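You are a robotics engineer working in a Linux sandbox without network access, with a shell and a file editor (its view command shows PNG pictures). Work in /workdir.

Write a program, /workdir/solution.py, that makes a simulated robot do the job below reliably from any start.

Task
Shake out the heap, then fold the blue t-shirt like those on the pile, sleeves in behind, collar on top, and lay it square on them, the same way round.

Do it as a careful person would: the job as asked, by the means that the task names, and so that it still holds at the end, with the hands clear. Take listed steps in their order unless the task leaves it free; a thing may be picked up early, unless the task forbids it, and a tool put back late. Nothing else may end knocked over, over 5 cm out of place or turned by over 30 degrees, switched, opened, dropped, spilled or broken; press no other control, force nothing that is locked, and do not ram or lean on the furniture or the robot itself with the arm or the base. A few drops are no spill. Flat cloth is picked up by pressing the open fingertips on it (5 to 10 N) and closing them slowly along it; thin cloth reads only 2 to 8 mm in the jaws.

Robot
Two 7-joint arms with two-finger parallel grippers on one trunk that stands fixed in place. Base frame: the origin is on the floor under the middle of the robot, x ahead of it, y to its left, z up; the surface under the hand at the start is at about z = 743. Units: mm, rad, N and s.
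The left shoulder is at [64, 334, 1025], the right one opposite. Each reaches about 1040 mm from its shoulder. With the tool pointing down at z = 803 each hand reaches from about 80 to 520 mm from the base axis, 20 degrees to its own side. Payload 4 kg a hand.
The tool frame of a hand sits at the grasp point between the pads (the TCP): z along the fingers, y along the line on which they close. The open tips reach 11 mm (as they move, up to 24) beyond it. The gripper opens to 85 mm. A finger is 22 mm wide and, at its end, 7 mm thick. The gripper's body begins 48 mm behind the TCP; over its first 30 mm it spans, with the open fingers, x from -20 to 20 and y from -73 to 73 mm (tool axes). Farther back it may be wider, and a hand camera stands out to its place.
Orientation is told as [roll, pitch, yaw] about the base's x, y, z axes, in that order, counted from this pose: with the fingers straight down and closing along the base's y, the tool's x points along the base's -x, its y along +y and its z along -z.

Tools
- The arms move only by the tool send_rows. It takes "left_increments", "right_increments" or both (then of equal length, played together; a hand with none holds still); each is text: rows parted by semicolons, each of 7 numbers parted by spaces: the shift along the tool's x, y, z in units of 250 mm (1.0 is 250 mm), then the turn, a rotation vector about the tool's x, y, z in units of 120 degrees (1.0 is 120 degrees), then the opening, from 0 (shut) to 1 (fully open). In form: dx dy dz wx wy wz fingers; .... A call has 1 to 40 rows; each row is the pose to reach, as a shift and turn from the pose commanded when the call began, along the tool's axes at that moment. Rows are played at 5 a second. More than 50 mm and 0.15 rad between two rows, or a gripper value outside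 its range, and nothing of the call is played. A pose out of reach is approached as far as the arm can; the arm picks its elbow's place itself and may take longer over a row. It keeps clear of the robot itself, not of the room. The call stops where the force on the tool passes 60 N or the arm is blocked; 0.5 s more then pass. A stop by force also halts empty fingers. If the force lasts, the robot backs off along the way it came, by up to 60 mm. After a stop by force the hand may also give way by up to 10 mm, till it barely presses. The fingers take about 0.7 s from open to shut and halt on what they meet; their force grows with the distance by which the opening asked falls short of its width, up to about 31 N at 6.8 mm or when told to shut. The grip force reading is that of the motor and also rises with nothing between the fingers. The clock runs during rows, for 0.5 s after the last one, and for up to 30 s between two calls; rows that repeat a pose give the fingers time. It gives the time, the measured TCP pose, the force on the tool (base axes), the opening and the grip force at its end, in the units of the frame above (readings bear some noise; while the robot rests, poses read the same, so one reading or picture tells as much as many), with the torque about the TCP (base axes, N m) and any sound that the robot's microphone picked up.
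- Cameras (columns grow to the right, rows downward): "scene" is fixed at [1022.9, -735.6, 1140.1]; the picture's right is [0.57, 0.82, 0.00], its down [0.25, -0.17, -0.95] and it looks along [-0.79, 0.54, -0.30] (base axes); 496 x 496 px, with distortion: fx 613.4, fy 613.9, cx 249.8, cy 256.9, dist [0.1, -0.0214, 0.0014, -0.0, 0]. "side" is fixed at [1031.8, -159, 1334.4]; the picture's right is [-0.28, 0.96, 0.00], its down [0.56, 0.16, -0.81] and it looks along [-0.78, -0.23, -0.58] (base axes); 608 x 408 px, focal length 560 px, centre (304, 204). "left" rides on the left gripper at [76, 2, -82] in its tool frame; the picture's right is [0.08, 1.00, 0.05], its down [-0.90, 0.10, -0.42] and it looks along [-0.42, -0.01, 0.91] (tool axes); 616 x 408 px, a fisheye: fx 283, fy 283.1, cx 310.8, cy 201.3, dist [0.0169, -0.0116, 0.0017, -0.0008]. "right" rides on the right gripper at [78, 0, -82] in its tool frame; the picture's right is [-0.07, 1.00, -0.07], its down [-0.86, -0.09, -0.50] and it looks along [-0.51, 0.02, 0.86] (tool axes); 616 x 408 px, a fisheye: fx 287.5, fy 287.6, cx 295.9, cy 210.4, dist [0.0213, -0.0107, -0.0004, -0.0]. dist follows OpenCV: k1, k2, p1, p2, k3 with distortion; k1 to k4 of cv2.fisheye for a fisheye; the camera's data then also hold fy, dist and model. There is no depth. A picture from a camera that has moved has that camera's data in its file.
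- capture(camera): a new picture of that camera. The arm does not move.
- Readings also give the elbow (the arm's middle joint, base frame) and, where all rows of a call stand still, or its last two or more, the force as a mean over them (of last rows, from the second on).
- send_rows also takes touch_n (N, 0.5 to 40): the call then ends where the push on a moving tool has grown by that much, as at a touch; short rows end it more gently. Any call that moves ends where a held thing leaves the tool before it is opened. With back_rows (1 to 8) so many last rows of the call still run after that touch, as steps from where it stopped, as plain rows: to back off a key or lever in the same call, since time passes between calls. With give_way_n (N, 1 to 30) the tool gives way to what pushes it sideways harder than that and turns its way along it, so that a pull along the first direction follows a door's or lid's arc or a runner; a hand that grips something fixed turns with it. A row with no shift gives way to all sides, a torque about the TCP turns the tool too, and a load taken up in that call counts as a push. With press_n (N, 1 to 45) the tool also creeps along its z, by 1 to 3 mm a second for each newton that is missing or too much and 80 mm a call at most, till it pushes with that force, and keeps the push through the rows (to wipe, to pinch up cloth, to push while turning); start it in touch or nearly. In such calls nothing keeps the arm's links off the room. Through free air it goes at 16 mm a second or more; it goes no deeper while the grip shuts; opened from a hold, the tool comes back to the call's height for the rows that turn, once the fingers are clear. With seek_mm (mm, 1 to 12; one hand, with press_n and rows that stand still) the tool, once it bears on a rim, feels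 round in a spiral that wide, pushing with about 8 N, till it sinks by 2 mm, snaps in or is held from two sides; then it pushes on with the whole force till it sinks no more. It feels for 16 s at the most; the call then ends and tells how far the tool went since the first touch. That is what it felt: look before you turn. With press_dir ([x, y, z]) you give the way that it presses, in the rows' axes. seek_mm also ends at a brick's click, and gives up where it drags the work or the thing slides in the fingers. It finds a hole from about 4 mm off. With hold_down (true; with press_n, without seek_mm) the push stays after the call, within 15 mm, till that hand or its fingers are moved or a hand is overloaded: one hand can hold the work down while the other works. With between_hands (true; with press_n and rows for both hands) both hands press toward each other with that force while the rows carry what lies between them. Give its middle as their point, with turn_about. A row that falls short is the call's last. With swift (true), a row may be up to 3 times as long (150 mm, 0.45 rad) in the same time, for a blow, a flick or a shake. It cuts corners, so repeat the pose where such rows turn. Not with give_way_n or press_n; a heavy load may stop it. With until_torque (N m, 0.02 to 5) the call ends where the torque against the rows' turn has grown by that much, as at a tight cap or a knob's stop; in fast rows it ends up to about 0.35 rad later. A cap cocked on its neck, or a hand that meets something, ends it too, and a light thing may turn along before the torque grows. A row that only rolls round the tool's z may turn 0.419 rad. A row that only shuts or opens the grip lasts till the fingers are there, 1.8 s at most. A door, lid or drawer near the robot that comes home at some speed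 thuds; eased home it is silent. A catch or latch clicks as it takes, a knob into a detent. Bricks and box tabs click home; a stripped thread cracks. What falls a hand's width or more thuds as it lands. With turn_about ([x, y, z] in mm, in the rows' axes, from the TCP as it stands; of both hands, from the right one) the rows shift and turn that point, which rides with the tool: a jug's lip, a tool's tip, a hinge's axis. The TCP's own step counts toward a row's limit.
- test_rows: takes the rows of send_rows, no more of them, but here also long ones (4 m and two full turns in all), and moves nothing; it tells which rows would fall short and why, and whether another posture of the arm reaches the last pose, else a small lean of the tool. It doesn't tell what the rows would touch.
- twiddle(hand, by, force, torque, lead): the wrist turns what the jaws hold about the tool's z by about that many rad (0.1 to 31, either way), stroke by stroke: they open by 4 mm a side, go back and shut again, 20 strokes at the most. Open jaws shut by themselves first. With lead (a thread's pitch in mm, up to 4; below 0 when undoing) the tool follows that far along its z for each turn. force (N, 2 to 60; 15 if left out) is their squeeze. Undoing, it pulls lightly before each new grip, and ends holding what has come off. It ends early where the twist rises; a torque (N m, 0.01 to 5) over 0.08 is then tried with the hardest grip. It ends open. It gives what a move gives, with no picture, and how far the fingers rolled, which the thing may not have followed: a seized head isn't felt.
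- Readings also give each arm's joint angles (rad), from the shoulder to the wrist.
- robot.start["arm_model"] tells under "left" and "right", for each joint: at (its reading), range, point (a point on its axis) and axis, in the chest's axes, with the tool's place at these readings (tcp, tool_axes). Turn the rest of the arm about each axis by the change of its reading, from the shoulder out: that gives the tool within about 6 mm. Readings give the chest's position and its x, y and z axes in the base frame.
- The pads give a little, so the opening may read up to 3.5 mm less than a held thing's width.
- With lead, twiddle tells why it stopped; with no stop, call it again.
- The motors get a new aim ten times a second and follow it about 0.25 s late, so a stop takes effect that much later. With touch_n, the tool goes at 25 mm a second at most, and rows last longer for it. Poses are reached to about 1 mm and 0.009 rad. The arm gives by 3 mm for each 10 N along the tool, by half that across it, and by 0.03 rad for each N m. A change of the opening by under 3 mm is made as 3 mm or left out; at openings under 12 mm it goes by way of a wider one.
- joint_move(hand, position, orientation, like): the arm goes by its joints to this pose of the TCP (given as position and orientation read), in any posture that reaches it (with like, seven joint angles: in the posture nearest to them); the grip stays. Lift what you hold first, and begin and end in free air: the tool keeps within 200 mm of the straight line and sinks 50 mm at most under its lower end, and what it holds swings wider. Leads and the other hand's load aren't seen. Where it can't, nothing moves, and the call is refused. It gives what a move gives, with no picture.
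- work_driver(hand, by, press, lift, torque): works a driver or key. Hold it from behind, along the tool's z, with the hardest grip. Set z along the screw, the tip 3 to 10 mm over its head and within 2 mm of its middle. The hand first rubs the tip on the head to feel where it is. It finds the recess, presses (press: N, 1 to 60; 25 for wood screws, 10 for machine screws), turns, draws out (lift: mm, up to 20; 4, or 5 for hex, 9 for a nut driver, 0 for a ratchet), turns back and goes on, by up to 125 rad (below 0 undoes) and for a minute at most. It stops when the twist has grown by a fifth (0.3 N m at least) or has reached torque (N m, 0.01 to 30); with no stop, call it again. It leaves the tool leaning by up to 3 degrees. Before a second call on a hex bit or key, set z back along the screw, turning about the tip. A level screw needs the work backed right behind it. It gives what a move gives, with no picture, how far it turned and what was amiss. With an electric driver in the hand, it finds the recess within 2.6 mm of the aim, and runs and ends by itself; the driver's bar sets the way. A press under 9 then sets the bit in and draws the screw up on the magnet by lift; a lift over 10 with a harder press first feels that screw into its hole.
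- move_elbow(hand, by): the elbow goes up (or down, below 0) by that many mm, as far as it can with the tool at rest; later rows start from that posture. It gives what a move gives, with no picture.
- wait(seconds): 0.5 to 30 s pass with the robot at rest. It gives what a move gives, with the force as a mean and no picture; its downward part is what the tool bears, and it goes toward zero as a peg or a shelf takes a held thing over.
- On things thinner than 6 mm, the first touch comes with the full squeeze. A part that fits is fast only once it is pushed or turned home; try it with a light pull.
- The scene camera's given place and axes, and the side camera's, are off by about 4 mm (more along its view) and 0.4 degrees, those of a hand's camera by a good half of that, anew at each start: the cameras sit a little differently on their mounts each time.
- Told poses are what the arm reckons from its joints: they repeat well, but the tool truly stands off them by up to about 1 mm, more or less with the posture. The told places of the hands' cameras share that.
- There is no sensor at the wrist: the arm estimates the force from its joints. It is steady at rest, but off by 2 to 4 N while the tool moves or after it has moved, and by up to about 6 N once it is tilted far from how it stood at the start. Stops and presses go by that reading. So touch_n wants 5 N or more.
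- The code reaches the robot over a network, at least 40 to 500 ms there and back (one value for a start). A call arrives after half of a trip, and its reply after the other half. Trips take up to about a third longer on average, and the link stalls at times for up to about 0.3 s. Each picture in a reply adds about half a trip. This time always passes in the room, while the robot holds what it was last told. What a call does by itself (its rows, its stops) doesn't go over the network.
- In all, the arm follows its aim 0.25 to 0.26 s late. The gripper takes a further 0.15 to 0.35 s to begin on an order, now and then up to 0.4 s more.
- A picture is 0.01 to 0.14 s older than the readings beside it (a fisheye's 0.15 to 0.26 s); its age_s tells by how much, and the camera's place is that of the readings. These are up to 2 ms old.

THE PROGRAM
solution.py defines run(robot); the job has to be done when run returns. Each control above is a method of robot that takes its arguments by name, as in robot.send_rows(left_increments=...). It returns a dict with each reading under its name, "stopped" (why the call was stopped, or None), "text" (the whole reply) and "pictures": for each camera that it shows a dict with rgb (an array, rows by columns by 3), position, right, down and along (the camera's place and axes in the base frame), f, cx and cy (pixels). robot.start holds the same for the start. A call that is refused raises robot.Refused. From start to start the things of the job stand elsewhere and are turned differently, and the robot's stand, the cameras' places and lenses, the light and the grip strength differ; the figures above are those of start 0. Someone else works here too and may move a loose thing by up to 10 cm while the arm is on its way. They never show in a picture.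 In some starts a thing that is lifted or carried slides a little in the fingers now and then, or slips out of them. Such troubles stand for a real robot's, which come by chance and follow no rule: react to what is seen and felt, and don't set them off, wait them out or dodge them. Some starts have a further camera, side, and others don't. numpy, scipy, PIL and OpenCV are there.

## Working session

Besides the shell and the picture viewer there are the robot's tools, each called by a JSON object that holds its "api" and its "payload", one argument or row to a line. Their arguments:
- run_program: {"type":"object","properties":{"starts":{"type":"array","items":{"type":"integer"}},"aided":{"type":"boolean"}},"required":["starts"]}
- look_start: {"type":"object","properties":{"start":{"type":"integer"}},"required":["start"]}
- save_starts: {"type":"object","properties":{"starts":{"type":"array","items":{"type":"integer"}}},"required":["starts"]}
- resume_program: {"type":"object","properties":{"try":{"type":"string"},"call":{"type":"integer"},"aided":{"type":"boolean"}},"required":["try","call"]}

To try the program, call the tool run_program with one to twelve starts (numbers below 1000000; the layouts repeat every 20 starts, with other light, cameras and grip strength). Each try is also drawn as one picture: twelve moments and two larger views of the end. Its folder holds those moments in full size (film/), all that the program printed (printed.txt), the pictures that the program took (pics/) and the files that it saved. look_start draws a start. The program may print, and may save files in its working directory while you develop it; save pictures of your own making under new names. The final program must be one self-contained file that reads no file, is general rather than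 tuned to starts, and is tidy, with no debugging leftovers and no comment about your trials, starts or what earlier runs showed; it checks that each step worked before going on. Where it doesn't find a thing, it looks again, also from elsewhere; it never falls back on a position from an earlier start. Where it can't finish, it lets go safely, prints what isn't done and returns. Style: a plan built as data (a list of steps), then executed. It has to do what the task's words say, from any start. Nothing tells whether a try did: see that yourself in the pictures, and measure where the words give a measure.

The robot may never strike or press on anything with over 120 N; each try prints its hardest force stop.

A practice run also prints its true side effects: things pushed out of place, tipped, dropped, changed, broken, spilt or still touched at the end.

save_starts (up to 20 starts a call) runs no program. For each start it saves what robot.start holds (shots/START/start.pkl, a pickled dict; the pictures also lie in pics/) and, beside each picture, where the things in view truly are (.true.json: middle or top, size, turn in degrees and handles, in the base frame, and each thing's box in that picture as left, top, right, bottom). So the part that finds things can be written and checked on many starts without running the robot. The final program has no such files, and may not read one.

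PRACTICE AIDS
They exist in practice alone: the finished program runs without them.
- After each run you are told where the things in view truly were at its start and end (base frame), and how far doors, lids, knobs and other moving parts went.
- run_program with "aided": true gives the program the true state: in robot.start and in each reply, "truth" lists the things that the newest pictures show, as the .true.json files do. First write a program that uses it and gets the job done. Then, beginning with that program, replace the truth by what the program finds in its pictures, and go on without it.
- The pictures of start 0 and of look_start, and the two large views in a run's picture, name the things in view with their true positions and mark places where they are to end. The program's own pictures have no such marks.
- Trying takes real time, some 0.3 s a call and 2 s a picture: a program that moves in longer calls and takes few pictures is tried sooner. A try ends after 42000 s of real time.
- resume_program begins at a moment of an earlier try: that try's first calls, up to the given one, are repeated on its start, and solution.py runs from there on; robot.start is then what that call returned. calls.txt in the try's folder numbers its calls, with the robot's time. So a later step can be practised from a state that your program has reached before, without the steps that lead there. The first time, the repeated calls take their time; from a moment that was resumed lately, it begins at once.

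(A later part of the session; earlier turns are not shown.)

```bash
cd /workdir; sed -n 1,420p dev/main.py
```

```text
"""Shakes out a t-shirt, folds it like those on the pile and lays it square on them.

The heap is shaken and spread until its outline is that of a shirt lying on its front.
The sleeves are folded onto its back, the top over to the hem, and the packet is carried onto the pile.
Lengths are in mm and angles in rad, in the base frame.
"""
from collections import namedtuple
from itertools import permutations
import pickle, time  # DEV

import cv2
import numpy as np
from scipy import ndimage
from scipy.spatial import cKDTree
from scipy.spatial.transform import Rotation as Rot
np.set_printoptions(precision=1, suppress=True, linewidth=200)  # DEV
T0 = time.time()  # DEV
def note(*a):  # DEV
    with open('log.txt', 'a') as f: print(*[f'{v:.2f}' if isinstance(v, float) else v for v in a], file=f)  # DEV

# The robot.
HANDS = ('left', 'right')
UP = np.array([0.0, 0.0, 1.0])
DOWN = np.diag([-1.0, 1.0, -1.0])
UPPER_ARM, FOREARM, WRIST = 420.8, 314.4, 309.5
OPEN = 85.0
THINNEST = 0.3          # shut jaws read more than this when they hold cloth
NEAREST_X = 355.0       # the left hand stays this far ahead, clear of the right arm,
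LIFTING_X = 490.0       # and goes out this far as it rises
SPLAY = 0.55            # the left hand leans away by this much where the hands work close together,
NARROW = (53, -63)      # and they stand this far to the left of the cloth's middle
PRESS = {'left': 4.0, 'right': 1.8}     # fingertips are aimed this far into the table for a pinch
# Sections of a hand: distance behind the TCP, half depth, half width when shut, share of the opening.
HAND_SECTIONS = ((-15, 12, 10, 0.5), (20, 14, 22, 0.5), (50, 22, 35, 0.5), (85, 40, 66, 0),
                 (120, 46, 48, 0), (160, 48, 48, 0), (200, 48, 48, 0))

# The table, and the grid onto which pictures are mapped.
NOMINAL_TABLE = 743.0
BOARD_RIM = 33.0
CELL = 2.0
MAP_X, MAP_Y = np.meshgrid(np.arange(1150, 150, -CELL), np.arange(350, -1250, -CELL), indexing='ij')
MAP = np.stack([MAP_X, MAP_Y], -1)
WORK_AREA = (MAP_X > 380) & (MAP_X < 1000) & (MAP_Y < 100) & (MAP_Y > -1100)
SEARCH_SPOTS = ((450, -750), (450, -430), (550, -150), (550, 50), (750, -350), (750, -700))

# The shirt: u runs to the right of its middle as seen from the front, v up from the hem.
HEM, CUFF, SEAM, SHOULDER, NECK, MOTIF = (150, 0), (247, 325), (138, 393), (122, 399), (0, 424), (0, 310)
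HALF = np.array([HEM, (154, 255), (198, 240), CUFF, SEAM, (66, 420), (55, 435), (25, 424)], float)
PATTERN = np.vstack([HALF, HALF[::-1] * (-1, 1)])
SLEEVE_GRIP = 316       # the v at which a sleeve is taken to be folded in
TAPER = 15.0            # the hem is folded in by this much more, so that its flaps stay shut when it hangs
FACING = 0.5            # cloth is laid out along this heading, so the left hand reaches both its ends


def mirror(point):
    return -point[0], point[1]


# Where the left and the right hand may take a shirt whose outline misses the pattern by no more than misfit.
# The first hold lays it on its front with the collar near; the others bring an earlier one into reach.
Hold = namedtuple('Hold', 'left right misfit', defaults=[16.3])
BY_SHOULDERS, BY_HEM = Hold(mirror(SHOULDER), SHOULDER, 9.0), Hold(mirror(HEM), HEM)
HOLDS = (BY_SHOULDERS, BY_HEM, Hold(mirror(SHOULDER), SHOULDER), Hold(HEM, CUFF), Hold(CUFF, HEM),
         Hold(mirror(CUFF), mirror(HEM)), Hold(SHOULDER, mirror(SHOULDER), 10.0), Hold(HEM, mirror(HEM)),
         Hold(SHOULDER, mirror(SHOULDER)), Hold(mirror(HEM), mirror(CUFF)))


class Setback(Exception):
    """A step did not come out as meant."""


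class Slip(Setback):
    """The fingers hold no cloth."""


class Blocked(Setback):
    """The arms did not get to the end of a move."""


# ---------------------------------------------------------------- geometry

def unit(v):
    return np.asarray(v, float) / (np.linalg.norm(v) + 1e-12)


def heading(a):
    return np.array([np.cos(a), np.sin(a)])


def angle(v):
    return float(np.arctan2(v[1], v[0]))


def wrap(a, period=2 * np.pi):
    return (a + period / 2) % period - period / 2


def across(v):
    return np.array([-v[1], v[0]])


def at(xy, z):
    return np.array([xy[0], xy[1], z], float)


def distance(a, b):
    return np.linalg.norm(np.subtract(a, b), axis=-1)


def resample(polygon, step):
    ring = np.vstack([polygon, polygon[:1]])
    s = np.r_[0, np.cumsum(distance(ring[1:], ring[:-1]))]
    return np.column_stack([np.interp(np.arange(0, s[-1], step), s, c) for c in ring.T])


class Frame:
    """Axes on the table: v along the direction, u to the left of it."""

    def __init__(self, origin, direction):
        self.origin, self.direction = np.asarray(origin, float), direction
        self.ahead = heading(direction)
        self.left = across(self.ahead)

    def place(self, u, v):
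        return self.origin + self.left * u + self.ahead * v

    def local(self, xy):
        return (xy - self.origin) @ self.left, (xy - self.origin) @ self.ahead


class Box(Frame):
    """The smallest rectangle round some points, with its v axis nearest to a given direction."""

    def __init__(self, points, direction):
        centre, _, degrees = cv2.minAreaRect(points.astype('f4'))
        super().__init__(centre, wrap(direction + wrap(np.radians(degrees) - direction, np.pi / 2)))
        self.points = points
        self.width, self.length = (np.ptp(c) for c in self.local(points))

    def beyond(self, xy):
        u, v = self.local(xy)
        return np.maximum(abs(u) - self.width / 2, abs(v) - self.length / 2)


# ---------------------------------------------------------------- arms

class Pose(namedtuple('Pose', 'p lean turn gap')):
    """The TCP, the way the fingers lean from straight down, the heading of the tool's x, the opening."""

    @property
    def axes(self):
        swing = Rot.from_rotvec([self.lean[1], -self.lean[0], 0])
        return (swing * Rot.from_euler('z', self.turn + np.pi)).as_matrix() @ DOWN

    @property
    def tips(self):
        """The middle between the fingertips, at the height of their lowest corner."""
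        axes = self.axes
        out = 24 - 57 * (1 - np.sqrt(1 - ((self.gap / 2 - 6) / 57) ** 2))
        return self.p + axes[:, 2] * out - UP * (11 * abs(axes[2, 0]) + (self.gap / 2 + 7) * abs(axes[2, 1]))

    def shifted(self, by):
        return self._replace(p=self.p + by)

    def opened(self, gap):
        """Another opening, with the fingertips staying where they are."""
        other = self._replace(gap=gap)
        return other.shifted(self.tips - other.tips)


class Arms:
    """Moves both hands through absolute poses."""

    def __init__(self, robot):
        self.robot = robot
        self.reading = start = robot.start
        self.shoulder, self.pose = {}, {}
        self.gripping = ()
        for hand in HANDS:
            self.shoulder[hand] = np.add(start['chest position'], start['arm_model'][hand]['point'][1])
            wound = start[hand + '_joint angles'][6] * (1 if hand == 'right' else -1)
            turn = self.bearing(hand, np.array(start[hand + '_position'])) + wound
            self.pose[hand] = Pose(None, None, turn, min(start[hand + '_gripper_width'], OPEN))
            self.sync(hand)

    def sync(self, hand):
        axes = Rot.from_euler('xyz', self.reading[hand + '_orientation']).as_matrix() @ DOWN
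        lean = unit(axes[:2, 2]) * np.arccos(np.clip(-axes[2, 2], -1, 1))
        turn = angle(Rot.from_rotvec([-lean[1], lean[0], 0]).apply(axes[:, 0]))
        old = self.pose[hand]
        self.pose[hand] = Pose(np.array(self.reading[hand + '_position']), lean, old.turn + wrap(turn - old.turn), old.gap)

    def holds(self, hand):
        return self.pose[hand].gap == 0 and self.reading[hand + '_gripper_width'] > THINNEST

    def bearing(self, hand, point):
        return angle(point[:2] - self.shoulder[hand][:2])

    def reaches(self, hand, pose):
        """Whether the wrist is in range and, with the elbow up, not bent too far."""
        fingers = pose.axes[:, 2]
        wrist = pose.p - WRIST * fingers - self.shoulder[hand]
        far = np.linalg.norm(wrist)
        if not 270 < far < 718:
            return False
        slant = np.arccos((FOREARM ** 2 + far ** 2 - UPPER_ARM ** 2) / (2 * FOREARM * far))
        out = wrist / far
        return np.arccos((out * np.cos(slant) - unit(UP - out * out[2]) * np.sin(slant)) @ fingers) < 1.9

    def reach(self, hand, tips, turn=None, lean=(0.0, 0.0), gap=0.0):
        """The pose with the fingertips there, leaning outward as little as the arm allows."""
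        bearing = self.bearing(hand, tips)
        turn = bearing if turn is None else np.clip(turn, bearing - 2.3, bearing + 2.3)
        for more in np.arange(0, 1.9, 0.02):
            pose = Pose(np.zeros(3), lean + heading(bearing) * more, turn, gap)
            pose = pose.shifted(tips - pose.tips)
            if self.reaches(hand, pose):
                return pose
        note('unreachable', hand, tips)  # DEV
        raise Setback('a place is out of reach')

    def rows(self, paths):
        texts = {}
        for hand, path in paths.items():
            back = self.pose[hand].axes.T
            rows = [(*(back @ (q.p - self.pose[hand].p) / 250),
                     *(Rot.from_matrix(back @ q.axes).as_rotvec() / np.radians(120)), q.gap / OPEN) for q in path]
            texts[hand + '_increments'] = '; '.join(' '.join(f'{v:.5f}' for v in row) for row in rows)
        return texts

    def route(self, way, step):
        """Rows through a list of stations, each of which gives a pose for the same hands."""
        paths = {hand: [self.pose[hand]] for hand in way[0]}
        for station in way:
            legs = [(path, path[-1], station[hand]) for hand, path in paths.items()]
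            count = int(np.ceil(max(max(distance(a.p, b.p) / step, 1,
                                        np.hypot(distance(a.lean, b.lean) * 1.2, b.turn - a.turn) / 0.12)
                                    for _, a, b in legs)))
            for path, a, b in legs:
                path += [Pose(*(x + (y - x) * (i + 1) / count for x, y in zip(a, b))) for i in range(count)]
        return {hand: path[1:] for hand, path in paths.items()}

    def play(self, paths, **options):
        for first in range(0, max(map(len, paths.values())), 40):
            part = {hand: path[first:first + 40] for hand, path in paths.items()}
            self.reading = self.robot.send_rows(**self.rows(part), **options)
            self.pose.update({hand: path[-1] for hand, path in part.items()})
            stopped = self.reading['stopped']
            short = max(distance(self.reading[hand + '_position'], self.pose[hand].p) for hand in part) > 20
            r = self.reading  # DEV
            note(f"  {r['clock']:.0f} R{time.time()-T0:.0f}", *[f"{h[0]}{np.round(self.pose[h].tips).astype(int).tolist()} e{distance(r[h+'_position'], self.pose[h].p):.0f} F{r[h+'_force'][2]} w{r[h+'_gripper_width']} J{r[h+'_joint angles'][2]:.1f},{r[h+'_joint angles'][5]:.1f},{r[h+'_joint angles'][6]:.1f}" for h in part], ' '.join(l for l in r['text'].split('\n') if ': [' not in l or 'joint' in l)[:600] if short and 'touch_n' not in options else (stopped or '')[:90])  # DEV
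            if stopped or short:
                for hand in part:
                    self.sync(hand)
            if not all(self.holds(hand) for hand in self.gripping):
                raise Slip('the shirt is not in the fingers')
            if stopped and 'touch_n' in options:
                return True
            if stopped and 'left the tool' not in stopped:
                raise Setback('a move was stopped')
            if stopped or short:
                raise Blocked('a move fell short')
        return False

    def move(self, *way, step=44.0, rest=0, **options):
        """Goes through the stations and tells whether a touch ended the move."""
        paths = self.route(way + way[-1:] * rest, step)
        for _ in range(2):
            try:
                return self.play(paths, **options)
            except Blocked:
                if not self.reading['stopped']:
                    self.raise_elbows()
                done = min(np.argmin([distance(q.p, self.pose[hand].p) for q in path]) for hand, path in paths.items())
                paths = self.route([dict(zip(paths, row)) for row in zip(*paths.values())][done:], step)
        return self.play(paths, **options)

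    def raise_elbows(self):
        """Keeps the elbows, which drift sideways, out of the other arm's way."""
        for hand in HANDS[::-1]:
            self.reading = self.robot.move_elbow(hand=hand, by=200)
        note('  elbows', *[self.reading[h + '_joint angles'][2] for h in HANDS], self.reading['stopped'])  # DEV

    def untwist(self, hand):
        """Brings an arm whose wrist or shoulder has flipped over back into its usual posture."""
        joints = self.reading[hand + '_joint angles']
        if joints[5] < 0 or abs(joints[2]) > 1.2:
            usual = [-self.bearing(hand, self.pose[hand].p), 0.2, 0.0, 1.6, 0.0, 1.3, 0.0]
            self.reading = self.robot.joint_move(hand=hand, position=self.reading[hand + '_position'],
                                                 orientation=self.reading[hand + '_orientation'], like=usual)
            note('untwist', hand, self.reading[hand + '_joint angles'], self.reading['stopped'])  # DEV
            self.sync(hand)

    def can_move(self, *way):
        paths = {hand: [station[hand] for station in way] for hand in way[0]}
        try:
            text = self.robot.test_rows(**self.rows(paths))['text']
        except self.robot.Refused as refusal:
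            text = str(refusal)
        if 'every row is in reach' not in text: note('cannot', text[:300])  # DEV
        return 'every row is in reach' in text

    def pinch(self, poses, toward=(0, 0)):
        """Sets the open fingertips on the cloth and shuts them along it, toward one finger if asked."""
        if len(poses) > 1:
            self.move(raised(poses, 70))
            self.raise_elbows()
        self.move(raised(poses, 70), raised(poses, 35), rest=2)
        paths = {}
        for hand, pose in poses.items():
            self.sync(hand)
            paths[hand] = [pose.shifted(UP * height) for height in (14, 4, 0)]
            for i, gap in enumerate([*np.linspace(pose.gap, 0, 7)[1:], 0]):
                # The slight twist keeps a row from waiting for the fingers.
                twisted = pose.opened(gap)._replace(turn=pose.turn + 0.008 * (1 - i % 2))
                paths[hand].append(twisted.shifted(at(toward, 0) * (pose.gap - gap) / 2))
        self.play(paths)
        if not all(self.holds(hand) for hand in poses):
            self.move({hand: self.pose[hand]._replace(gap=pose.gap) for hand, pose in poses.items()}, raised(poses, 70))
            raise Slip('the fingers missed the cloth')
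        self.gripping = tuple(poses)

    def release(self, *way, **options):
        self.gripping = ()
        self.move(*way, **options)

    def let_go(self, hand):
        opened = self.pose[hand].opened(45)
        clear = opened.tips + UP * 100
        if hand == 'left':
            clear[:2] = max(clear[0], LIFTING_X), clear[1] + 60
        self.release({hand: opened}, {hand: self.reach(hand, clear, opened.turn, opened.lean, opened.gap)})


def raised(poses, height):
    return {hand: pose.shifted(UP * height) for hand, pose in poses.items()}


class Pair:
    """Both hands as one bar, which faces at right angles to the line between them."""

    def __init__(self, arms, splay=0.0):
        self.arms, self.splay = arms, {'left': splay, 'right': 0.0}
        left, right = (arms.pose[hand].tips[:2] for hand in HANDS)
        self.centre, self.width, self.facing = (left + right) / 2, distance(left, right), facing_of(left, right)
        self.turn = {hand: arms.pose[hand].turn - self.facing for hand in HANDS}

    def at(self, centre, z, facing, gap=0.0):
        bar = Frame(centre, facing)
        return {hand: self.arms.reach(hand, at(bar.place(side * self.width / 2, 0), z), facing + self.turn[hand],
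                                      -bar.left * self.splay[hand], gap)
                for hand, side in zip(HANDS, (1, -1))}


def facing_of(left, right):
    return wrap(angle(left - right) - np.pi / 2)


# ---------------------------------------------------------------- pictures

def to_cell(xy):
    return tuple(np.clip(np.round((MAP[0, 0, i] - xy[..., i]) / CELL).astype(int), 0, MAP.shape[i] - 1) for i in (0, 1))


def contour(mask):
    ring = max(cv2.findContours(mask.astype('u1'), cv2.RETR_EXTERNAL, cv2.CHAIN_APPROX_NONE)[0], key=len)[:, 0]
    return ndimage.gaussian_filter1d(MAP[ring[:, 1], ring[:, 0]], 1.0, axis=0, mode='wrap')


def area(mask):
    return mask.sum() * CELL ** 2


def patches(mask, least):
    """The connected parts of a mask with at least that area, the largest first."""
    labels, _ = ndimage.label(mask)
    sizes = np.bincount(labels.ravel())[1:] * CELL ** 2
    return [labels == i + 1 for i in np.argsort(-sizes) if sizes[i] >= least]


def is_blue(colour):
    return ndimage.binary_opening(colour[..., 2] > 1.73 * colour[..., 0])


def is_motif(colour):
    return ndimage.binary_opening(colour[..., 0] > 1.6 * colour[..., 2])


class Picture:
    """A picture of the right hand's camera."""

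    def __init__(self, arms):
        reply = arms.robot.capture(camera='right')
        self.camera, self.tool = reply['pictures']['right'], arms.pose['right']
        self.eye = np.array(self.camera['position'])
        self.truth = reply.get('truth')  # DEV

    def flatten(self, z, pile=None):
        """Its colours on the grid at that height, as shares of the table's, and how steeply each cell is seen."""
        camera = self.camera
        rays = np.dstack([MAP, np.full(MAP_X.shape, z)]) - self.eye
        x, y, depth = (rays @ camera[name] for name in ('right', 'down', 'along'))
        off = np.hypot(x, y) + 1e-9
        theta = np.arctan2(off, depth)
        scale = theta * np.polyval([*camera['dist'][::-1], 1], theta ** 2) / off
        column, row = camera['f'] * x * scale + camera['cx'], camera['fy'] * y * scale + camera['cy']
        rows, columns = camera['rgb'].shape[:2]
        seen = (theta < 1.0) & (column > 2) & (column < columns - 3) & (row > 2) & (row < rows - 3)
        seen &= ~self.behind_fingers(rays)
        if pile:
            for height in (z, pile.top):
                seen &= pile.box.beyond(self.eye[:2] + rays[..., :2] * (self.eye[2] - height) / (self.eye[2] - z)) > 16
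        colour = cv2.remap(camera['rgb'], column.astype('f4'), row.astype('f4'), cv2.INTER_LINEAR) + 6.0
        return colour / np.median(colour[seen & WORK_AREA], axis=0), seen * -rays[..., 2] / np.linalg.norm(rays, axis=-1)

    def behind_fingers(self, rays):
        axes, half = self.tool.axes, self.tool.gap / 2
        eye, rays = (self.eye - self.tool.p) @ axes, rays @ axes
        hidden = np.zeros(MAP_X.shape, bool)
        for face in (14, -14):
```

```bash
cd /workdir; sed -n 420,820p dev/main.py
```

```text
        for face in (14, -14):
            share = (face - eye[0]) / np.minimum(rays[..., 0], -1e-6)
            y, z = abs(eye[1] + share * rays[..., 1]), eye[2] + share * rays[..., 2]
            hidden |= (share < 1) & (z < 15) & (y < half + 16 + np.clip(-5 - z, 0, 45)) & ((y > half - 5) | (z < -22))
        return hidden


def mosaic(views):
    """Flattened pictures as one, each cell taken from where it is seen most steeply."""
    weights = [steep[..., None] ** 24 for _, steep in views]
    colour = (sum(view[0] * weight for view, weight in zip(views, weights)) + 1e-30) / (sum(weights) + 1e-30)
    return colour, np.max([steep for _, steep in views], axis=0)


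def find_table_edge(colour, steep):
    """The near edge of the table, as a frame whose v runs onto the table."""
    shade = np.log(colour)
    change = np.linalg.norm(np.roll(shade, 2, 0) - np.roll(shade, -2, 0), axis=-1)
    seen = ndimage.binary_erosion(steep > 0, iterations=2)
    y = np.arange(-900, -100, 8.0)
    lines = []
    for x in np.arange(226, 450, 2.0):
        for slope in np.arange(-0.2, 0.2, 0.005):
            cells = to_cell(np.column_stack([x + slope * (y + 500), y]))
            sample = np.sort(change[cells][seen[cells]])
            if len(sample) > 30 and sample[len(sample) * 3 // 10] > 0.06:
                lines.append((sample[len(sample) * 3 // 10], x, slope))
    if not lines:
        return None
    outermost = max(x for _, x, _ in lines)
    _, x, slope = max(line for line in lines if line[1] > outermost - 16)
    return Frame((x, -500), -np.arctan(slope))


Pile = namedtuple('Pile', 'box top motif')


def find_folded(picture, z):
    """The rectangle and the middle of the motif of a folded shirt whose top is near that height."""
    colour, _ = picture.flatten(z)
    found = []
    cloth = ndimage.binary_fill_holes(ndimage.binary_closing(is_blue(colour), iterations=5))
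    for patch in patches(ndimage.binary_opening(cloth, iterations=2), 20000):
        motif = patches(patch & is_motif(colour), 800)
        box = Box(contour(patch), 0.0)
        if motif and area(patch) > 0.82 * box.width * box.length:
            found.append((area(patch) / (box.width * box.length), patch, box, MAP[motif[0]].mean(0)))
    if not found:
        return None
    _, patch, box, motif = max(found, key=lambda entry: entry[0])
    inside = ndimage.binary_erosion(patch, iterations=3)

    def pale_tail(direction):
        """The motif has a pale string, which hangs away from the collar."""
        u, v = Frame(motif, direction).local(MAP)
        red = colour[..., 0][inside & (abs(u) < 18) & (v < -54) & (v > -95)]
        return np.percentile(red, 95) if len(red) else 0

    return Box(contour(patch), max(box.direction + np.arange(4) * np.pi / 2, key=pale_tail)), motif


Fit = namedtuple('Fit', 'misfit matrix collar')


class Shirt:
    """The shirt as it is seen lying on the table."""

    def __init__(self, mask, colour):
        self.mask = mask
        self.points, self.outline = MAP[mask], contour(mask)
        self.centre = self.points.mean(0)
        self.openness = area(mask) / cv2.contourArea(PATTERN.astype('f4'))
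        motif = mask & is_motif(colour)
        self.face_up = area(motif) > 400
        self.motif = MAP[motif].mean(0) if self.face_up else None

    def corners(self):
        disc = cv2.getStructuringElement(cv2.MORPH_ELLIPSE, (35, 35)).astype('f4')
        filled = cv2.filter2D(self.mask.astype('f4'), -1, disc / disc.sum())[to_cell(self.outline)]
        filled = ndimage.gaussian_filter1d(filled, 2.0, mode='wrap')
        sharpest = filled == ndimage.minimum_filter1d(filled, 41, mode='wrap')
        return list(self.outline[sharpest & (filled < max(0.39, filled.min() + 0.04))])

    def edge_point(self, near, outward):
        """Where the cloth ends on a line through a point."""
        u, v = Frame(near, angle(outward)).local(self.points)
        along = np.sort(v[(abs(u) < 8) & (abs(v) < 70)])
        if len(along) < 4:
            raise Setback('an edge of the shirt is not where it should be')
        return near + outward * (along[-4:].mean() + 1)

    def corner_grip(self, corner):
        """The place, the closing direction and the opening for pinching up a corner."""
        inward = unit(self.points[distance(self.points, corner) < 45].mean(0) - corner)
        return corner + inward * 20, across(inward), 50.0

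    def pattern_grip(self, fit, point):
        """The same for a point of the pattern."""
        if point[1] == SHOULDER[1]:
            up = fit.collar.ahead
            return self.edge_point(fit.collar.place(0, point[1] - NECK[1]) + unit(fit.matrix[0]) * point[0], up) - up * 9, up, 38.0
        place = np.array([*point, 1]) @ fit.matrix
        outward = unit(np.array([np.sign(point[0]), -1 if point[1] == HEM[1] else 0]) @ fit.matrix[:2])
        away = distance(self.outline, place)
        near = self.outline[away < away.min() + 50]
        return self.corner_grip(near[np.argmax(near @ outward)])

    def half_widths(self, frame, side, stations):
        u, v = frame.local(self.points)
        return np.array([np.max(side * u[abs(v - station) < 12], initial=0) for station in stations])

    def find_collar(self, matrix):
        """The frame in which the pattern's collar and shoulders best match the outline."""
        top = resample(PATTERN, 4)
        top = top[top[:, 1] > 405] - NECK
        miss = np.ones(MAP_X.shape)
        miss[to_cell(self.outline)] = 0
        miss = np.minimum(ndimage.distance_transform_edt(miss) * CELL, 12)
        guess = np.array([*NECK, 1]) @ matrix
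        near = self.outline[np.argsort(distance(self.outline, guess))[:70]]
        found = []
        for direction in angle(matrix[1]) + np.arange(-0.4, 0.41, 0.04):
            axes = Frame((0, 0), direction)
            spots = np.vstack([near + axes.ahead * v for v in range(-6, 7, 2)])
            mean = miss[to_cell(spots[:, None] + top @ np.array([axes.left, axes.ahead]))].mean(1)
            mean += (distance(spots, guess) / 40) ** 2
            found.append((mean.min(), Frame(spots[mean.argmin()], direction)))
        return min(found, key=lambda entry: entry[0])[1]

    def fit(self):
        """The affine map from the pattern to the table that suits the outline best."""
        tree = cKDTree(self.outline)
        model = resample(PATTERN, 10)
        lifted = np.column_stack([model, np.ones(len(model))])
        trust = np.where(abs(model[:, 0]) > 156, 0.2, 1.0)
        fits = []
        for direction in np.arange(0, 2 * np.pi, 0.4):
            up = heading(direction)
            matrix = np.vstack([-across(up), up, self.centre - 225 * up])
            for i in range(40):
                miss, nearest = tree.query(lifted @ matrix)
                target, weight = self.outline[nearest], trust / (1 + (miss / max(8, 40 - 2 * i)) ** 2)
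                if i < 20:
                    middle, aim = (np.average(p, axis=0, weights=weight) for p in (model, target))
                    m = (model - middle).T @ ((target - aim) * weight[:, None])
                    right = unit([m[0, 0] + m[1, 1], m[0, 1] - m[1, 0]])
                    matrix = np.vstack([right, across(right), aim - middle @ np.vstack([right, across(right)])])
                else:
                    root = np.sqrt(weight)[:, None]
                    matrix = np.linalg.lstsq(lifted * root, target * root, rcond=None)[0]
            misfit = np.average(np.minimum(miss, 30), weights=trust) + 20 * abs(np.linalg.svd(matrix[:2])[1] - 1).sum()
            if self.face_up:
                misfit += distance(self.motif, np.array([*MOTIF, 1]) @ matrix) / 15
            else:
                matrix[0] *= -1
            fits.append((misfit, matrix))
        misfit, matrix = min(fits, key=lambda entry: entry[0])
        return Fit(misfit, matrix, self.find_collar(matrix))


# ---------------------------------------------------------------- the job

class Job:
    def __init__(self, robot):
        self.arms = Arms(robot)
        self.table, self.expected = NOMINAL_TABLE, SEARCH_SPOTS[1]
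        self.table_edge = self.pile = self.seat = self.shirt = self.body = self.packet = None
        self.count = 0  # DEV

    def snap(self, *cameras):  # DEV
        for c in cameras:  # DEV
            if c in self.arms.robot.start['pictures']: self.arms.robot.capture(camera=c)  # DEV
    def stage(self, tag, frame):  # DEV
        r = self.arms.robot.capture(camera='right')  # DEV
        for t in r.get('truth') or []:  # DEV
            if t['name'] == 'blue t-shirt': note('  T', tag, [[int(v) for v in (*frame.local(np.array(c[:2])), c[2] - self.seat)] for c in t['own_corners'] + [t['neck'], self.arms.pose['right'].tips]], t['top_z'] - self.seat)  # DEV
    def keep(self, name, pictures):  # DEV
        self.count += 1  # DEV
        cams = [dict(p.camera, tool=(p.tool.p, p.tool.axes), gap=p.tool.gap, truth=p.truth) for p in pictures]  # DEV
        pickle.dump((cams, self.table), open(f'{name}{self.count:02d}.pkl', 'wb'))  # DEV
        for t in pictures[-1].truth or []:  # DEV
            if t['name'] == 'blue t-shirt': note(' truth', name, self.count, [[int(v) for v in c] for c in t['own_corners'] + [t['neck']]], t['lies_open'], t['top_z'])  # DEV

    # Looking.

    def look(self, spot):
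        """Takes a picture from above a spot, with the left hand out of the way."""
        arms = self.arms
        home = arms.shoulder['right'][:2]
        bearing = arms.bearing('right', np.array(spot))
        spot = home + heading(bearing) * np.clip(distance(spot, home) - 40, 340, 800)
        aside = arms.shoulder['left'][:2] + (400, -40)
        arms.move({'left': arms.reach('left', at(aside, self.table + 300), gap=OPEN),
                   'right': arms.reach('right', at(spot, self.table + 330), lean=heading(bearing) * 0.35, gap=OPEN)}, rest=1)
        for hand in HANDS:
            arms.untwist(hand)
        return Picture(arms)

    def view_pile(self, spot, z):
        """Measures the folded shirt on top near a spot; the shift of its motif between two views gives its height."""
        pictures = [self.look(spot), self.look(spot - np.array([0, 160]))]
        views = [find_folded(picture, z) for picture in pictures]
        self.last_views = pictures  # DEV
        if not all(views):
            return None
        a, b = ((motif - picture.eye[:2]) / (z - picture.eye[2]) for (_, motif), picture in zip(views, pictures))
        top = z + (views[1][1] - views[0][1]) @ (a - b) / ((a - b) @ (a - b))
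        view = find_folded(pictures[0], top)
        if view: note('pile', view[0].origin, np.degrees(view[0].direction), view[0].width, view[0].length, top, np.array(view[0].local(view[1])))  # DEV
        return view and Pile(view[0], top, view[1])

    def check_pile(self):
        """Follows the pile if it has been moved, and tells whether its top is bare."""
        old = self.pile
        seen = self.view_pile(old.box.origin, old.top)
        if seen and distance(seen.box.origin, old.box.origin) > 30:
            seen = self.view_pile(seen.box.origin, old.top)
        bare = bool(seen) and max(abs(seen.top - old.top), abs(seen.box.width - old.box.width),
                                  abs(seen.box.length - old.box.length)) < 10
        if bare:
            self.pile = seen
        return bare

    def survey(self, height=6.0):
        """Looks at the shirt until all of its outline has been seen from well above."""
        spots = [self.expected, *SEARCH_SPOTS]
        allowed = self.table_edge.local(MAP)[1] > -30
        off_board = (self.pile.box.beyond(MAP) > BOARD_RIM + 14) & (self.table_edge.local(MAP)[1] > 10)
        views, shirt = [], None
        pictures = []  # DEV
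        while spots and len(views) < 9:
            picture = self.look(spots.pop(0))
            views.append(picture.flatten(self.table + height, self.pile))
            pictures.append(picture)  # DEV
            colour, steep = mosaic(views)
            motif = ndimage.binary_dilation(is_motif(colour) & off_board, iterations=2)
            found = patches(ndimage.binary_fill_holes(is_blue(colour) | motif) & allowed, 3000)
            if found:
                shirt = Shirt(found[0], colour)
                outline = shirt.outline[self.pile.box.beyond(shirt.outline) > BOARD_RIM]
                quality = ndimage.minimum_filter(steep, 7)[to_cell(outline)]
                spots = []
                if len(outline) and quality.min() < 0.88:
                    worst = outline[np.argmin(quality)]
                    spots = [worst + unit(shirt.centre - worst) * 70]
        self.keep('map', pictures)  # DEV
        if not shirt:
            raise Setback('the shirt is not on the table')
        self.shirt, self.expected = shirt, shirt.centre
        return shirt

    def feel(self, spot, highest, lowest):
        """The height of what lies under a spot."""
        def station(z):
            return {'right': self.arms.reach('right', at(spot, z))}
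        self.arms.move(station(highest + 60), station(highest), rest=2)
        if not self.arms.move(station(lowest), step=4, touch_n=6):
            raise Setback('no surface was felt')
        height = self.arms.pose['right'].tips[2] - 0.3
        self.arms.move(station(height + 100))
        return height

    # Taking hold and laying down.

    def clear_of_pile(self, pose):
        ring = np.arange(12) * np.pi / 6
        x, y, z = pose.axes.T
        hull = np.vstack([pose.p - back * z + np.outer(np.cos(ring) * deep, x) + np.outer(np.sin(ring) * (wide + share * pose.gap), y)
                          for back, deep, wide, share in HAND_SECTIONS])
        away = self.pile.box.beyond(hull[:, :2])
        return not np.any((away < 20) & (hull[:, 2] < self.seat + 5) | (away < BOARD_RIM + 2) & (hull[:, 2] < self.table + 12))

    def grasp_pose(self, hand, spot, closing, gap, slack=1.57, swing=0.0, splay=0.0):
        """Both fingertips on the table, closing within slack of a direction, with room to swing the wrist later."""
        bearing = self.arms.bearing(hand, spot)
        middle = bearing - np.clip(swing / 2, -0.6, 0.6)
        options = []
        for off in np.linspace(-slack, slack, 17):
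            for turn in {centre + wrap(angle(closing) + np.pi / 2 + off - centre, np.pi) for centre in (bearing, middle)}:
                for tilt in np.arange(splay, 1.1, 0.04):
                    pose = Pose(np.zeros(3), heading(turn) * tilt, turn, gap)
                    pose = pose.shifted(at(spot, self.table - PRESS[hand]) - pose.tips)
                    if self.arms.reaches(hand, pose):
                        if self.clear_of_pile(pose):
                            sideways = tilt * np.sin(turn - bearing)
                            wound = max(0, abs(turn + swing - bearing) - 2.0)
                            options.append((off ** 2 + tilt ** 2 + 6 * sideways ** 2 + 2 * wound ** 2, pose))
                        break
        if not options:
            raise Setback('the cloth cannot be reached')
        return min(options, key=lambda option: option[0])[1]

    def pair_poses(self, left, right):
        """Poses of both hands for two grips."""
        facing = facing_of(left[0], right[0])
        if abs(facing - 0.2) > 1.92 or distance(left[0], right[0]) < 160:
            raise Setback('the hands would be in each other\'s way')
        poses = {hand: self.grasp_pose(hand, *grip, swing=FACING - facing) for hand, grip in zip(HANDS, (left, right))}
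        if not self.arms.can_move(raised(poses, 70), poses):
            raise Setback('the arms would be in each other\'s way')
        note('pair', left[0], right[0], np.degrees(facing), *[f'({np.linalg.norm(q.lean):.2f} {q.turn:.2f})' for q in poses.values()])  # DEV
        return poses

    def room_for(self, outline, length):
        """A frame, at the left hand's grip, in which an outline lies on free table and in that hand's reach."""
        axes = Frame((0, 0), FACING)
        grid = np.meshgrid(np.arange(NEAREST_X, 600, 5), self.pile.box.origin[1] - np.arange(100, 600, 5))
        spots = np.stack(grid, -1).reshape(-1, 2)
        cloth = spots[:, None] + np.vstack([outline, outline + (0, 80)]) @ np.array([axes.left, axes.ahead])
        room = np.minimum(self.pile.box.beyond(cloth) - BOARD_RIM, self.table_edge.local(cloth)[1] - 8).min(1)
        reach = np.maximum(*(distance(spots + axes.ahead * s, self.arms.shoulder['left'][:2]) for s in (0, length)))
        best = np.argmin((reach / 900) ** 12 + 0.5 * np.exp(-room / 20))
        note('room', spots[best], reach[best], room[best])  # DEV
        return Frame(spots[best], FACING)

    def shake(self, poses):
        self.arms.move(poses)
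        self.arms.play({hand: [pose.shifted(UP * -depth) for depth in (65, 0, 65, 0, 30)]
                        for hand, pose in poses.items()}, swift=True)

    def trail(self):
        """Lifts and shakes what the right hand holds, and draws it out on the table, its lowest end to the left."""
        arms = self.arms
        track = self.room_for(resample(np.array([(60, -90), (60, 90), (-420, 90), (-420, -90)]), 20), 0)

        def station(u, height, tilt):
            spot = track.place(u, 0)
            return {'right': arms.reach('right', at(spot, self.table + height), lean=heading(arms.bearing('right', spot)) * tilt)}
        held = arms.pose['right']
        arms.move({'right': arms.reach('right', at(held.tips, max(held.tips[2], self.table + 200)), held.turn)})
        self.shake(station(-60, 620, 0.9))
        arms.move(station(0, 480, 0.7), station(-440, 30, 0.1))
        arms.let_go('right')
        self.expected = track.place(-250, 0)

    def lay_out(self, poses, hold):
        """Lifts the shirt with both hands, pulls it taut, shakes it and lays it down toward the robot."""
        arms = self.arms
        outline = hanging_outline(hold or BY_HEM)
        track = self.room_for(outline, outline[:, 1].max() - 25)
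        arms.pinch(poses)
        pair = Pair(arms)

        def station(v, height, gap=0.0):
            return pair.at(track.place(-pair.width / 2, v), self.table + height, FACING, gap)
        left = arms.pose['left'].tips[:2]
        uncrossed = Frame(left + track.ahead * max(0, LIFTING_X - left[0]), min(pair.facing, 0.9))
        arms.move(pair.at(uncrossed.place(-pair.width / 2, 0), self.table + 170, uncrossed.direction), station(240, 460))
        if hold and hold.left[1] == SHOULDER[1]:
            pair.width = max(pair.width, 2 * SHOULDER[0]) + 7
        else:
            pair.width = min(pair.width + 160, 520)
            arms.move({'right': station(240, 460)['right']}, step=8, touch_n=5)
            pair.width = distance(*(arms.pose[hand].tips for hand in HANDS)) - 13
            self.shake(station(240, 460))
        far = max(v for v in range(0, 511, 10) if v <= 240 or track.place(-pair.width, v)[0] < 990 and all(
            distance(track.place(u, v), arms.shoulder[hand][:2]) < 975 for hand, u in zip(HANDS, (0, -pair.width))))
        note('width', pair.width, far)  # DEV
        arms.move(station(far, 435), station(200, 178), station(45, 24), station(0, 10))
        arms.release(station(0, 10, 36), station(-8, 40, 36), station(-8, 85, 36))
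        self.expected = track.place(-pair.width / 2, 200)
        return track.origin, track.place(-pair.width, 0)

    def take_corner(self):
        """Pinches, with the right hand, the corner of the shirt that stands out farthest."""
        shirt = self.shirt
        for corner in sorted(shirt.corners(), key=lambda c: -distance(c, shirt.centre)):
            if self.table_edge.local(corner)[1] > 15:
                try:
                    pose = self.grasp_pose('right', *shirt.corner_grip(corner))
                except Setback:
                    continue
                return self.arms.pinch({'right': pose})
        inner = shirt.points[np.argmin(distance(shirt.points, shirt.centre))]
        return self.arms.pinch({'right': self.grasp_pose('right', inner, (0, 1), 60.0)})

    def take_off_pile(self):
        spot = self.pile.box.origin
        height = self.feel(spot, self.seat + 60, self.table - 5)
        self.arms.pinch({'right': self.arms.reach('right', at(spot, height), gap=50.0)})

    def put_down(self):
        """Lays down whatever is still held and lifts the hands clear."""
        arms = self.arms
        arms.gripping = ()
        held = [hand for hand in HANDS if arms.holds(hand)]
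        for hand in HANDS:
            if hand not in held[-1:]:
                arms.let_go(hand)
                aside = arms.shoulder[hand][:2] + ((400, -40) if hand == 'left' else (350, -450))
                arms.move({hand: arms.reach(hand, at(aside, self.table + 300), gap=OPEN)})
        if 'right' in held:
            arms.gripping = ('right',)
            self.trail()
        elif held:
            track = self.room_for(hanging_outline(HOLDS[1]), 380)
            arms.move(*({'left': arms.reach('left', at(track.place(-20, v), self.table + height))} for v, height in ((330, 480), (60, 30))))
            arms.let_go('left')

    # Choosing how to spread the shirt.
```

```bash
cd /workdir; sed -n 820,1250p dev/main.py
```

```text
    def lies_ready(self, fit, tries):
        """Whether the shirt is flat on its front with the collar near; after a few tries, drooping sleeves will do."""
        shirt = self.shirt
        up = unit(fit.matrix[1])
        body = Frame(np.array([0, 200, 1]) @ fit.matrix, angle(up))
        aside, ahead = body.local(fit.collar.origin)
        self.body = Frame(body.place(aside / 2, ahead - NECK[1]), body.direction)
        hem, waist, sleeve = np.minimum(*(shirt.half_widths(self.body, side, (30, 200, SLEEVE_GRIP)) for side in (1, -1)))
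        note('fit', self.count, fit.misfit, shirt.openness, shirt.face_up, np.degrees(angle(-up)), aside, hem, waist, sleeve)  # DEV
        slack = np.clip(tries - 1, 0, 2)
        return (fit.misfit < 5.0 + 0.3 * slack and abs(aside) < 10 + 2 * slack and sleeve > (150 if slack else 175)
                and min(hem, waist) > 135 and shirt.openness > 0.89 and not shirt.face_up and abs(wrap(angle(-up) - FACING)) < 0.25)

    def candidate_grips(self, fit, history):
        """Pairs of grips, the most promising first, each with its hold if the pattern is recognised."""
        shirt = self.shirt
        holds = [hold for hold, _ in history]
        for hold in HOLDS:
            worn_out = (holds[-2:] if hold == BY_SHOULDERS else holds).count(hold) > 1
            if fit.misfit < hold.misfit and shirt.openness > 0.63 and not worn_out:
                try:
                    yield [shirt.pattern_grip(fit, point) for point in hold[:2]], hold
                except Setback:
                    continue
        if holds.count(None) > 4:
            return
        corners = [c for c in shirt.corners() if self.table_edge.local(c)[1] > 10]
        pairs = list(permutations(corners, 2))
        if not history:
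            pairs = sorted((p for p in pairs if distance(*p) > 280), key=lambda p: -distance(*p))
        else:
            last = history[-1][1]
            hem_wide = [200 < distance(*places) < 310 for _, places in history]
            if hem_wide[-1] and not any(hem_wide[-2:-1]):
                pairs.sort(key=lambda p: distance(p, last).sum())
            else:
                pairs = [p for p in pairs if distance(p, last).max() > 90]
                if holds.count(None) == 3:
                    pairs.sort(key=lambda p: -(p[0] + p[1]) @ heading(FACING))
                else:
                    pairs.sort(key=lambda p: distance(p[0], last[0]))
                    pairs.sort(key=lambda p: 2 * distance(p, last[0]).min() + abs(distance(*p) - 290)
                               + 100 * abs(wrap(angle(p[1] - p[0]) - FACING, np.pi)))
        for pair in pairs[:10]:
            yield [shirt.corner_grip(corner) for corner in pair], None

    # Folding.

    def fold_over(self, grip, start, end, outward, height):
        """Pinches the cloth with the right hand and lays it over in an arc from start to end."""
        arms = self.arms
        arms.pinch({'right': self.grasp_pose('right', *grip, slack=0.5)})
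        held = arms.pose['right']
        radius = distance(start, end) / 2
        swing = -1.7 * wrap(held.turn + np.pi / 2 - angle(outward), np.pi)
        way = []
        for t in np.linspace(0, 1, max(5, int(radius / 16)) + 1):
            spot = start + (end - start) * (1 - np.cos(np.pi * t)) / 2
            z = self.table + 0.5 * radius * np.sin(np.pi * t) + 12 + t * (height - 12)
            way.append({'right': arms.reach('right', at(spot, z), held.turn + swing * t, held.lean + outward * 0.5 * t)})
        arms.move(*way)
        opened = arms.pose['right']._replace(gap=40.0)
        arms.release({'right': opened}, {'right': opened.shifted(at(outward * -20, 70))})

    def fold_sleeve(self, side, v, line, height):
        """Lays what lies beyond the fold line at v onto the back."""
        body = self.body
        outward = body.left * side
        edge = self.shirt.edge_point(body.place(side * self.shirt.half_widths(body, side, [v])[0], v), outward)
        spot, over = edge - outward * 23, side * body.local(edge)[0] - line
        note('sleeve', v, over)  # DEV
        self.fold_over((spot, unit(outward - body.ahead * 0.25), 30.0), spot + body.ahead * 5,
                       spot + body.ahead * 8 - outward * max(2 * over - 60, over + 12), outward, height)

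    def fold_corner(self, side, corner, line):
        """Lays a corner of the hem onto the back."""
        body = self.body
        outward = body.left * side
        spot, over = self.shirt.edge_point(corner + body.ahead * 20, outward), side * body.local(corner)[0] - line
        hem = body.local(self.shirt.edge_point(body.place(0, 10), -body.ahead))[1]
        inset = max(5, BOARD_RIM + 34 - self.pile.box.beyond(spot))
        note('corner', over, hem, inset)  # DEV
        self.fold_over((spot - outward * inset, outward, 34.0), spot - outward * (inset + 13),
                       body.place(side * (max(line - over - 19, -2) + inset), hem + 27), outward, 16)

    def narrow_pair(self, spots, closing, gap):
        """Poses for both hands close together, the left one leaning away from the right."""
        return {hand: self.grasp_pose(hand, spot, closing, gap, slack=0.2, splay=splay)
                for hand, spot, splay in zip(HANDS, spots, (SPLAY, 0.0))}

    # The steps of the plan.

    def look_around(self):
        pictures = []
        for spot in SEARCH_SPOTS:
            pictures.append(self.look(spot))
            view = len(pictures) > 2 and find_folded(pictures[-1], self.table + 40)
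            rough = view and self.view_pile(view[0].origin, self.table + 40)
            self.pile = rough and self.view_pile(rough.box.origin, rough.top)
            if self.pile:
                break
        else:
            raise Setback('no pile of folded shirts was found')
        self.keep('all', pictures + self.last_views)  # DEV
        colour, steep = mosaic([picture.flatten(self.table) for picture in pictures])
        cloth = is_blue(colour) & WORK_AREA
        self.table_edge = find_table_edge(colour, steep) or Frame((MAP_X[cloth].min() - 40, 0), 0.0)
        bare = (ndimage.distance_transform_edt(~cloth & (steep > 0.7)) * CELL > 100) & (self.table_edge.local(MAP)[1] > 80)
        if not bare.any():
            raise Setback('there is no free place on the table')
        spots = MAP[bare]
        self.table = self.feel(spots[np.argmin(distance(spots, SEARCH_SPOTS[1]))], NOMINAL_TABLE + 30, NOMINAL_TABLE - 40)
        self.seat = self.feel(self.pile.box.origin, self.pile.top + 35, self.pile.top - 20)
        note('table', self.table, self.seat, self.table_edge.origin, self.table_edge.direction)  # DEV

    def shake_out(self):
        bare = self.check_pile()
        try:
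            self.survey(height=12)
            self.take_corner()
        except Setback:
            if bare or self.arms.gripping:
                raise
            self.take_off_pile()
        self.trail()

    def spread(self):
        history = []
        for _ in range(14):
            self.check_pile()
            fit = self.survey().fit()
            if self.lies_ready(fit, [hold for hold, _ in history].count(BY_SHOULDERS)):
                return
            if _ >= 10: break  # DEV
            for grips, hold in self.candidate_grips(fit, history):
                try:
                    poses = self.pair_poses(*grips)
                except Setback:
                    continue
                note('HOLD', hold and HOLDS.index(hold), len(history))  # DEV
                history.append((hold, self.lay_out(poses, hold)))
                break
            else:
                note('HOLD trail')  # DEV
                self.take_corner()
                self.trail()
                history = []
        raise Setback('the shirt does not come to lie flat')

    def fold_side(self, side, height):
        line = self.pile.box.width / 2 - 1
        stations = np.arange(196, 400, 20)
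        for moves in range(7):
            body = self.body
            u, v = body.local(self.shirt.points)
            corner = np.argmax(np.where(v < 185, side * u - 0.3 * v, -np.inf))
            over = self.shirt.half_widths(body, side, stations) - line
            corner_out = side * u[corner] - line > (9 if moves < 3 else 16)
            other_side = self.shirt.half_widths(body, -side, (100, 150, 200))
            note('side', side, self.shirt.half_widths(body, side, np.arange(30, 391, 40)))  # DEV
            if over.min() < -22:
                break
            if over.max() < 26 and not corner_out:
                return
            try:
                if over[stations == SLEEVE_GRIP] > 50:
                    self.fold_sleeve(side, SLEEVE_GRIP, line, height)
                elif corner_out:
                    self.fold_corner(side, self.shirt.points[corner], line - TAPER)
                else:
                    self.fold_sleeve(side, min(stations[over.argmax()], 370), line, height + 5)
            except Slip:
                note('SLIP')  # DEV
                self.arms.let_go('right')
            dragged = np.median(other_side - self.survey().half_widths(body, -side, (100, 150, 200)))
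            self.body = Frame(body.place(side * dragged, 0), body.direction)
            note('dragged', dragged)  # DEV
        raise Setback('a side is not folded straight')

    def fold_hem(self):
        arms, body, shirt = self.arms, self.body, self.shirt
        left, right = (shirt.half_widths(body, side, (20, 50, 300, 375)) for side in (1, -1))
        lower, upper = ((left - right) / 2).reshape(2, 2).mean(1)
        neck = Frame(np.mean([shirt.edge_point(body.place(upper + u, 405), body.ahead) for u in (-25, 25)], axis=0), angle(-body.ahead))
        spots = [shirt.edge_point(body.place(lower - u, 10), neck.ahead) - neck.ahead * 23 for u in NARROW]
        arms.pinch(self.narrow_pair(spots, neck.ahead, 32.0))
        pair = Pair(arms, SPLAY)
        start, end = pair.centre, neck.place(np.mean(NARROW), 36)

        def station(share, height, gap=0.0):
            return pair.at(start + (end - start) * share, self.table + height,
                           pair.facing + wrap(neck.direction - pair.facing) * share, gap)
        arms.move(station(0.045, 40), station(0.12, 80), station(0.24, 115), station(0.4, 130), station(0.6, 112),
                  station(0.82, 72), station(1, 38), step=36)
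        arms.release(station(1, 38, 36), station(1.04, 100, 36))
        self.expected = neck.place(0, 105)

    def inspect(self):
        shirt, others = self.survey(height=14), self.pile.box
        packet = self.packet = Box(shirt.outline, angle(-self.body.ahead))
        note('packet', packet.origin, np.degrees(wrap(packet.direction - self.body.direction, np.pi)), packet.width, packet.length, area(shirt.mask) / packet.width / packet.length); self.stage('hem', packet)  # DEV
        if abs(packet.width - others.width - 9) > 19 or abs(packet.length - others.length) > 18:
            raise Setback('the folded shirt is not the size of the others')
        if area(shirt.mask) < 0.8 * packet.width * packet.length:
            raise Setback('the folded shirt is not square')

    def stack(self):
        arms, packet = self.arms, self.packet
        if not self.check_pile():
            raise Setback('the top of the pile is not bare')
        spots = [self.shirt.edge_point(packet.place(u, packet.length / 2), packet.ahead) - packet.ahead * 16 for u in NARROW]
        arms.pinch(self.narrow_pair(spots, packet.ahead, 48.0), toward=-packet.ahead)
        pair, box = Pair(arms, SPLAY), self.pile.box

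        def station(v, height, gap=0.0):
            return pair.at(box.place(np.mean(NARROW), v), self.seat + height, box.direction, gap)
        # Hanging by its fold, the shirt turns its front away; drawn in over the pile's far edge, it lies down smooth.
        arms.move(*(pair.at(pair.centre - packet.ahead * back, self.table + height, pair.facing)
                    for back, height in ((25, 70), (130, 175), (140, 275))), station(150, 225), station(150, 162), step=33, rest=1)
        self.stage('above', box)  # DEV
        arms.move(station(105, 151), station(-46, 34), station(-67, 16), step=22)
        self.stage('laid', box)  # DEV
        arms.release(station(-67, 16, 30), rest=2)
        arms.move(station(-110, 16, 30), station(-110, 120, 30), step=25)

    def verify(self):
        box = self.pile.box
        seen = self.view_pile(box.origin, self.seat + 22)
        self.keep('top', self.last_views); self.snap('scene')  # DEV
        if not seen or seen.top < self.pile.top + 12:
            raise Setback('the shirt does not lie folded on the pile')
        note('motif', np.array(box.local(seen.motif)), np.array(box.local(seen.box.origin)), np.degrees(wrap(seen.box.direction - box.direction, np.pi / 2)), box.beyond(seen.box.points).max())  # DEV
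        if distance(seen.motif, self.pile.motif + box.ahead * 8) > 17 or box.beyond(seen.box.points).max() > 20:
            raise Setback('the shirt does not lie square on the pile')


def hanging_outline(hold):
    """The outline that a shirt laid out from a hold will have, counted from the left hand's grip."""
    outline, inset = resample(PATTERN, 15), 0
    if hold.left[1] != SHOULDER[1]:
        outline[:, 0], inset = np.clip(outline[:, 0], -185, 185), 15
    u, v = Frame(hold.left, facing_of(np.array(hold.left), hold.right)).local(outline)
    return np.column_stack([u + inset, v * np.sign(v.mean()) - 22])


# What is to be done, by which action with which arguments, and to which step a setback leads back.
Step = namedtuple('Step', 'what action arguments back_to')
PLAN = [
    Step('find the pile and the table', Job.look_around, (), 0),
    Step('shake out the heap', Job.shake_out, (), 1),
    Step('spread the shirt on its front', Job.spread, (), 2),
    Step('fold in the first sleeve', Job.fold_side, (-1, 17), 2),
    Step('fold in the second sleeve', Job.fold_side, (1, 25), 2),
    Step('fold the hem up to the collar', Job.fold_hem, (), 1),
    Step('see that it is folded like the others', Job.inspect, (), 1),
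    Step('lay it on the pile, collar on top', Job.stack, (), 1),
    Step('see that it lies square and flat', Job.verify, (), 1),
]
MOST_SETBACKS = 8
MOST_SETBACKS = 3  # DEV


def run(robot):
    job = Job(robot)
    index = setbacks = 0
    while index < len(PLAN):
        step = PLAN[index]
        note('STEP', step.what)  # DEV
        try:
            step.action(job, *step.arguments)
            index += 1
        except (Setback, robot.Refused) as trouble:
            print(f'Could not {step.what}: {trouble}.')
            note('SETBACK', trouble); job.snap('scene', 'side')  # DEV
            if 'straight' in str(trouble) or index == 6: index += 1; continue  # DEV
            if index > 2 or 'lie flat' in str(trouble): setbacks = 99  # DEV
            for _ in range(3):
                try:
                    job.put_down()
                    break
                except (Setback, robot.Refused) as more:
                    print(f'While letting go: {more}.')
            setbacks += 1
            if setbacks >= MOST_SETBACKS:
                print('Not done: ' + '; '.join(rest.what for rest in PLAN[index:]) + '.')
                return
            index = step.back_to
    print('The shirt lies folded on the pile.')
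```

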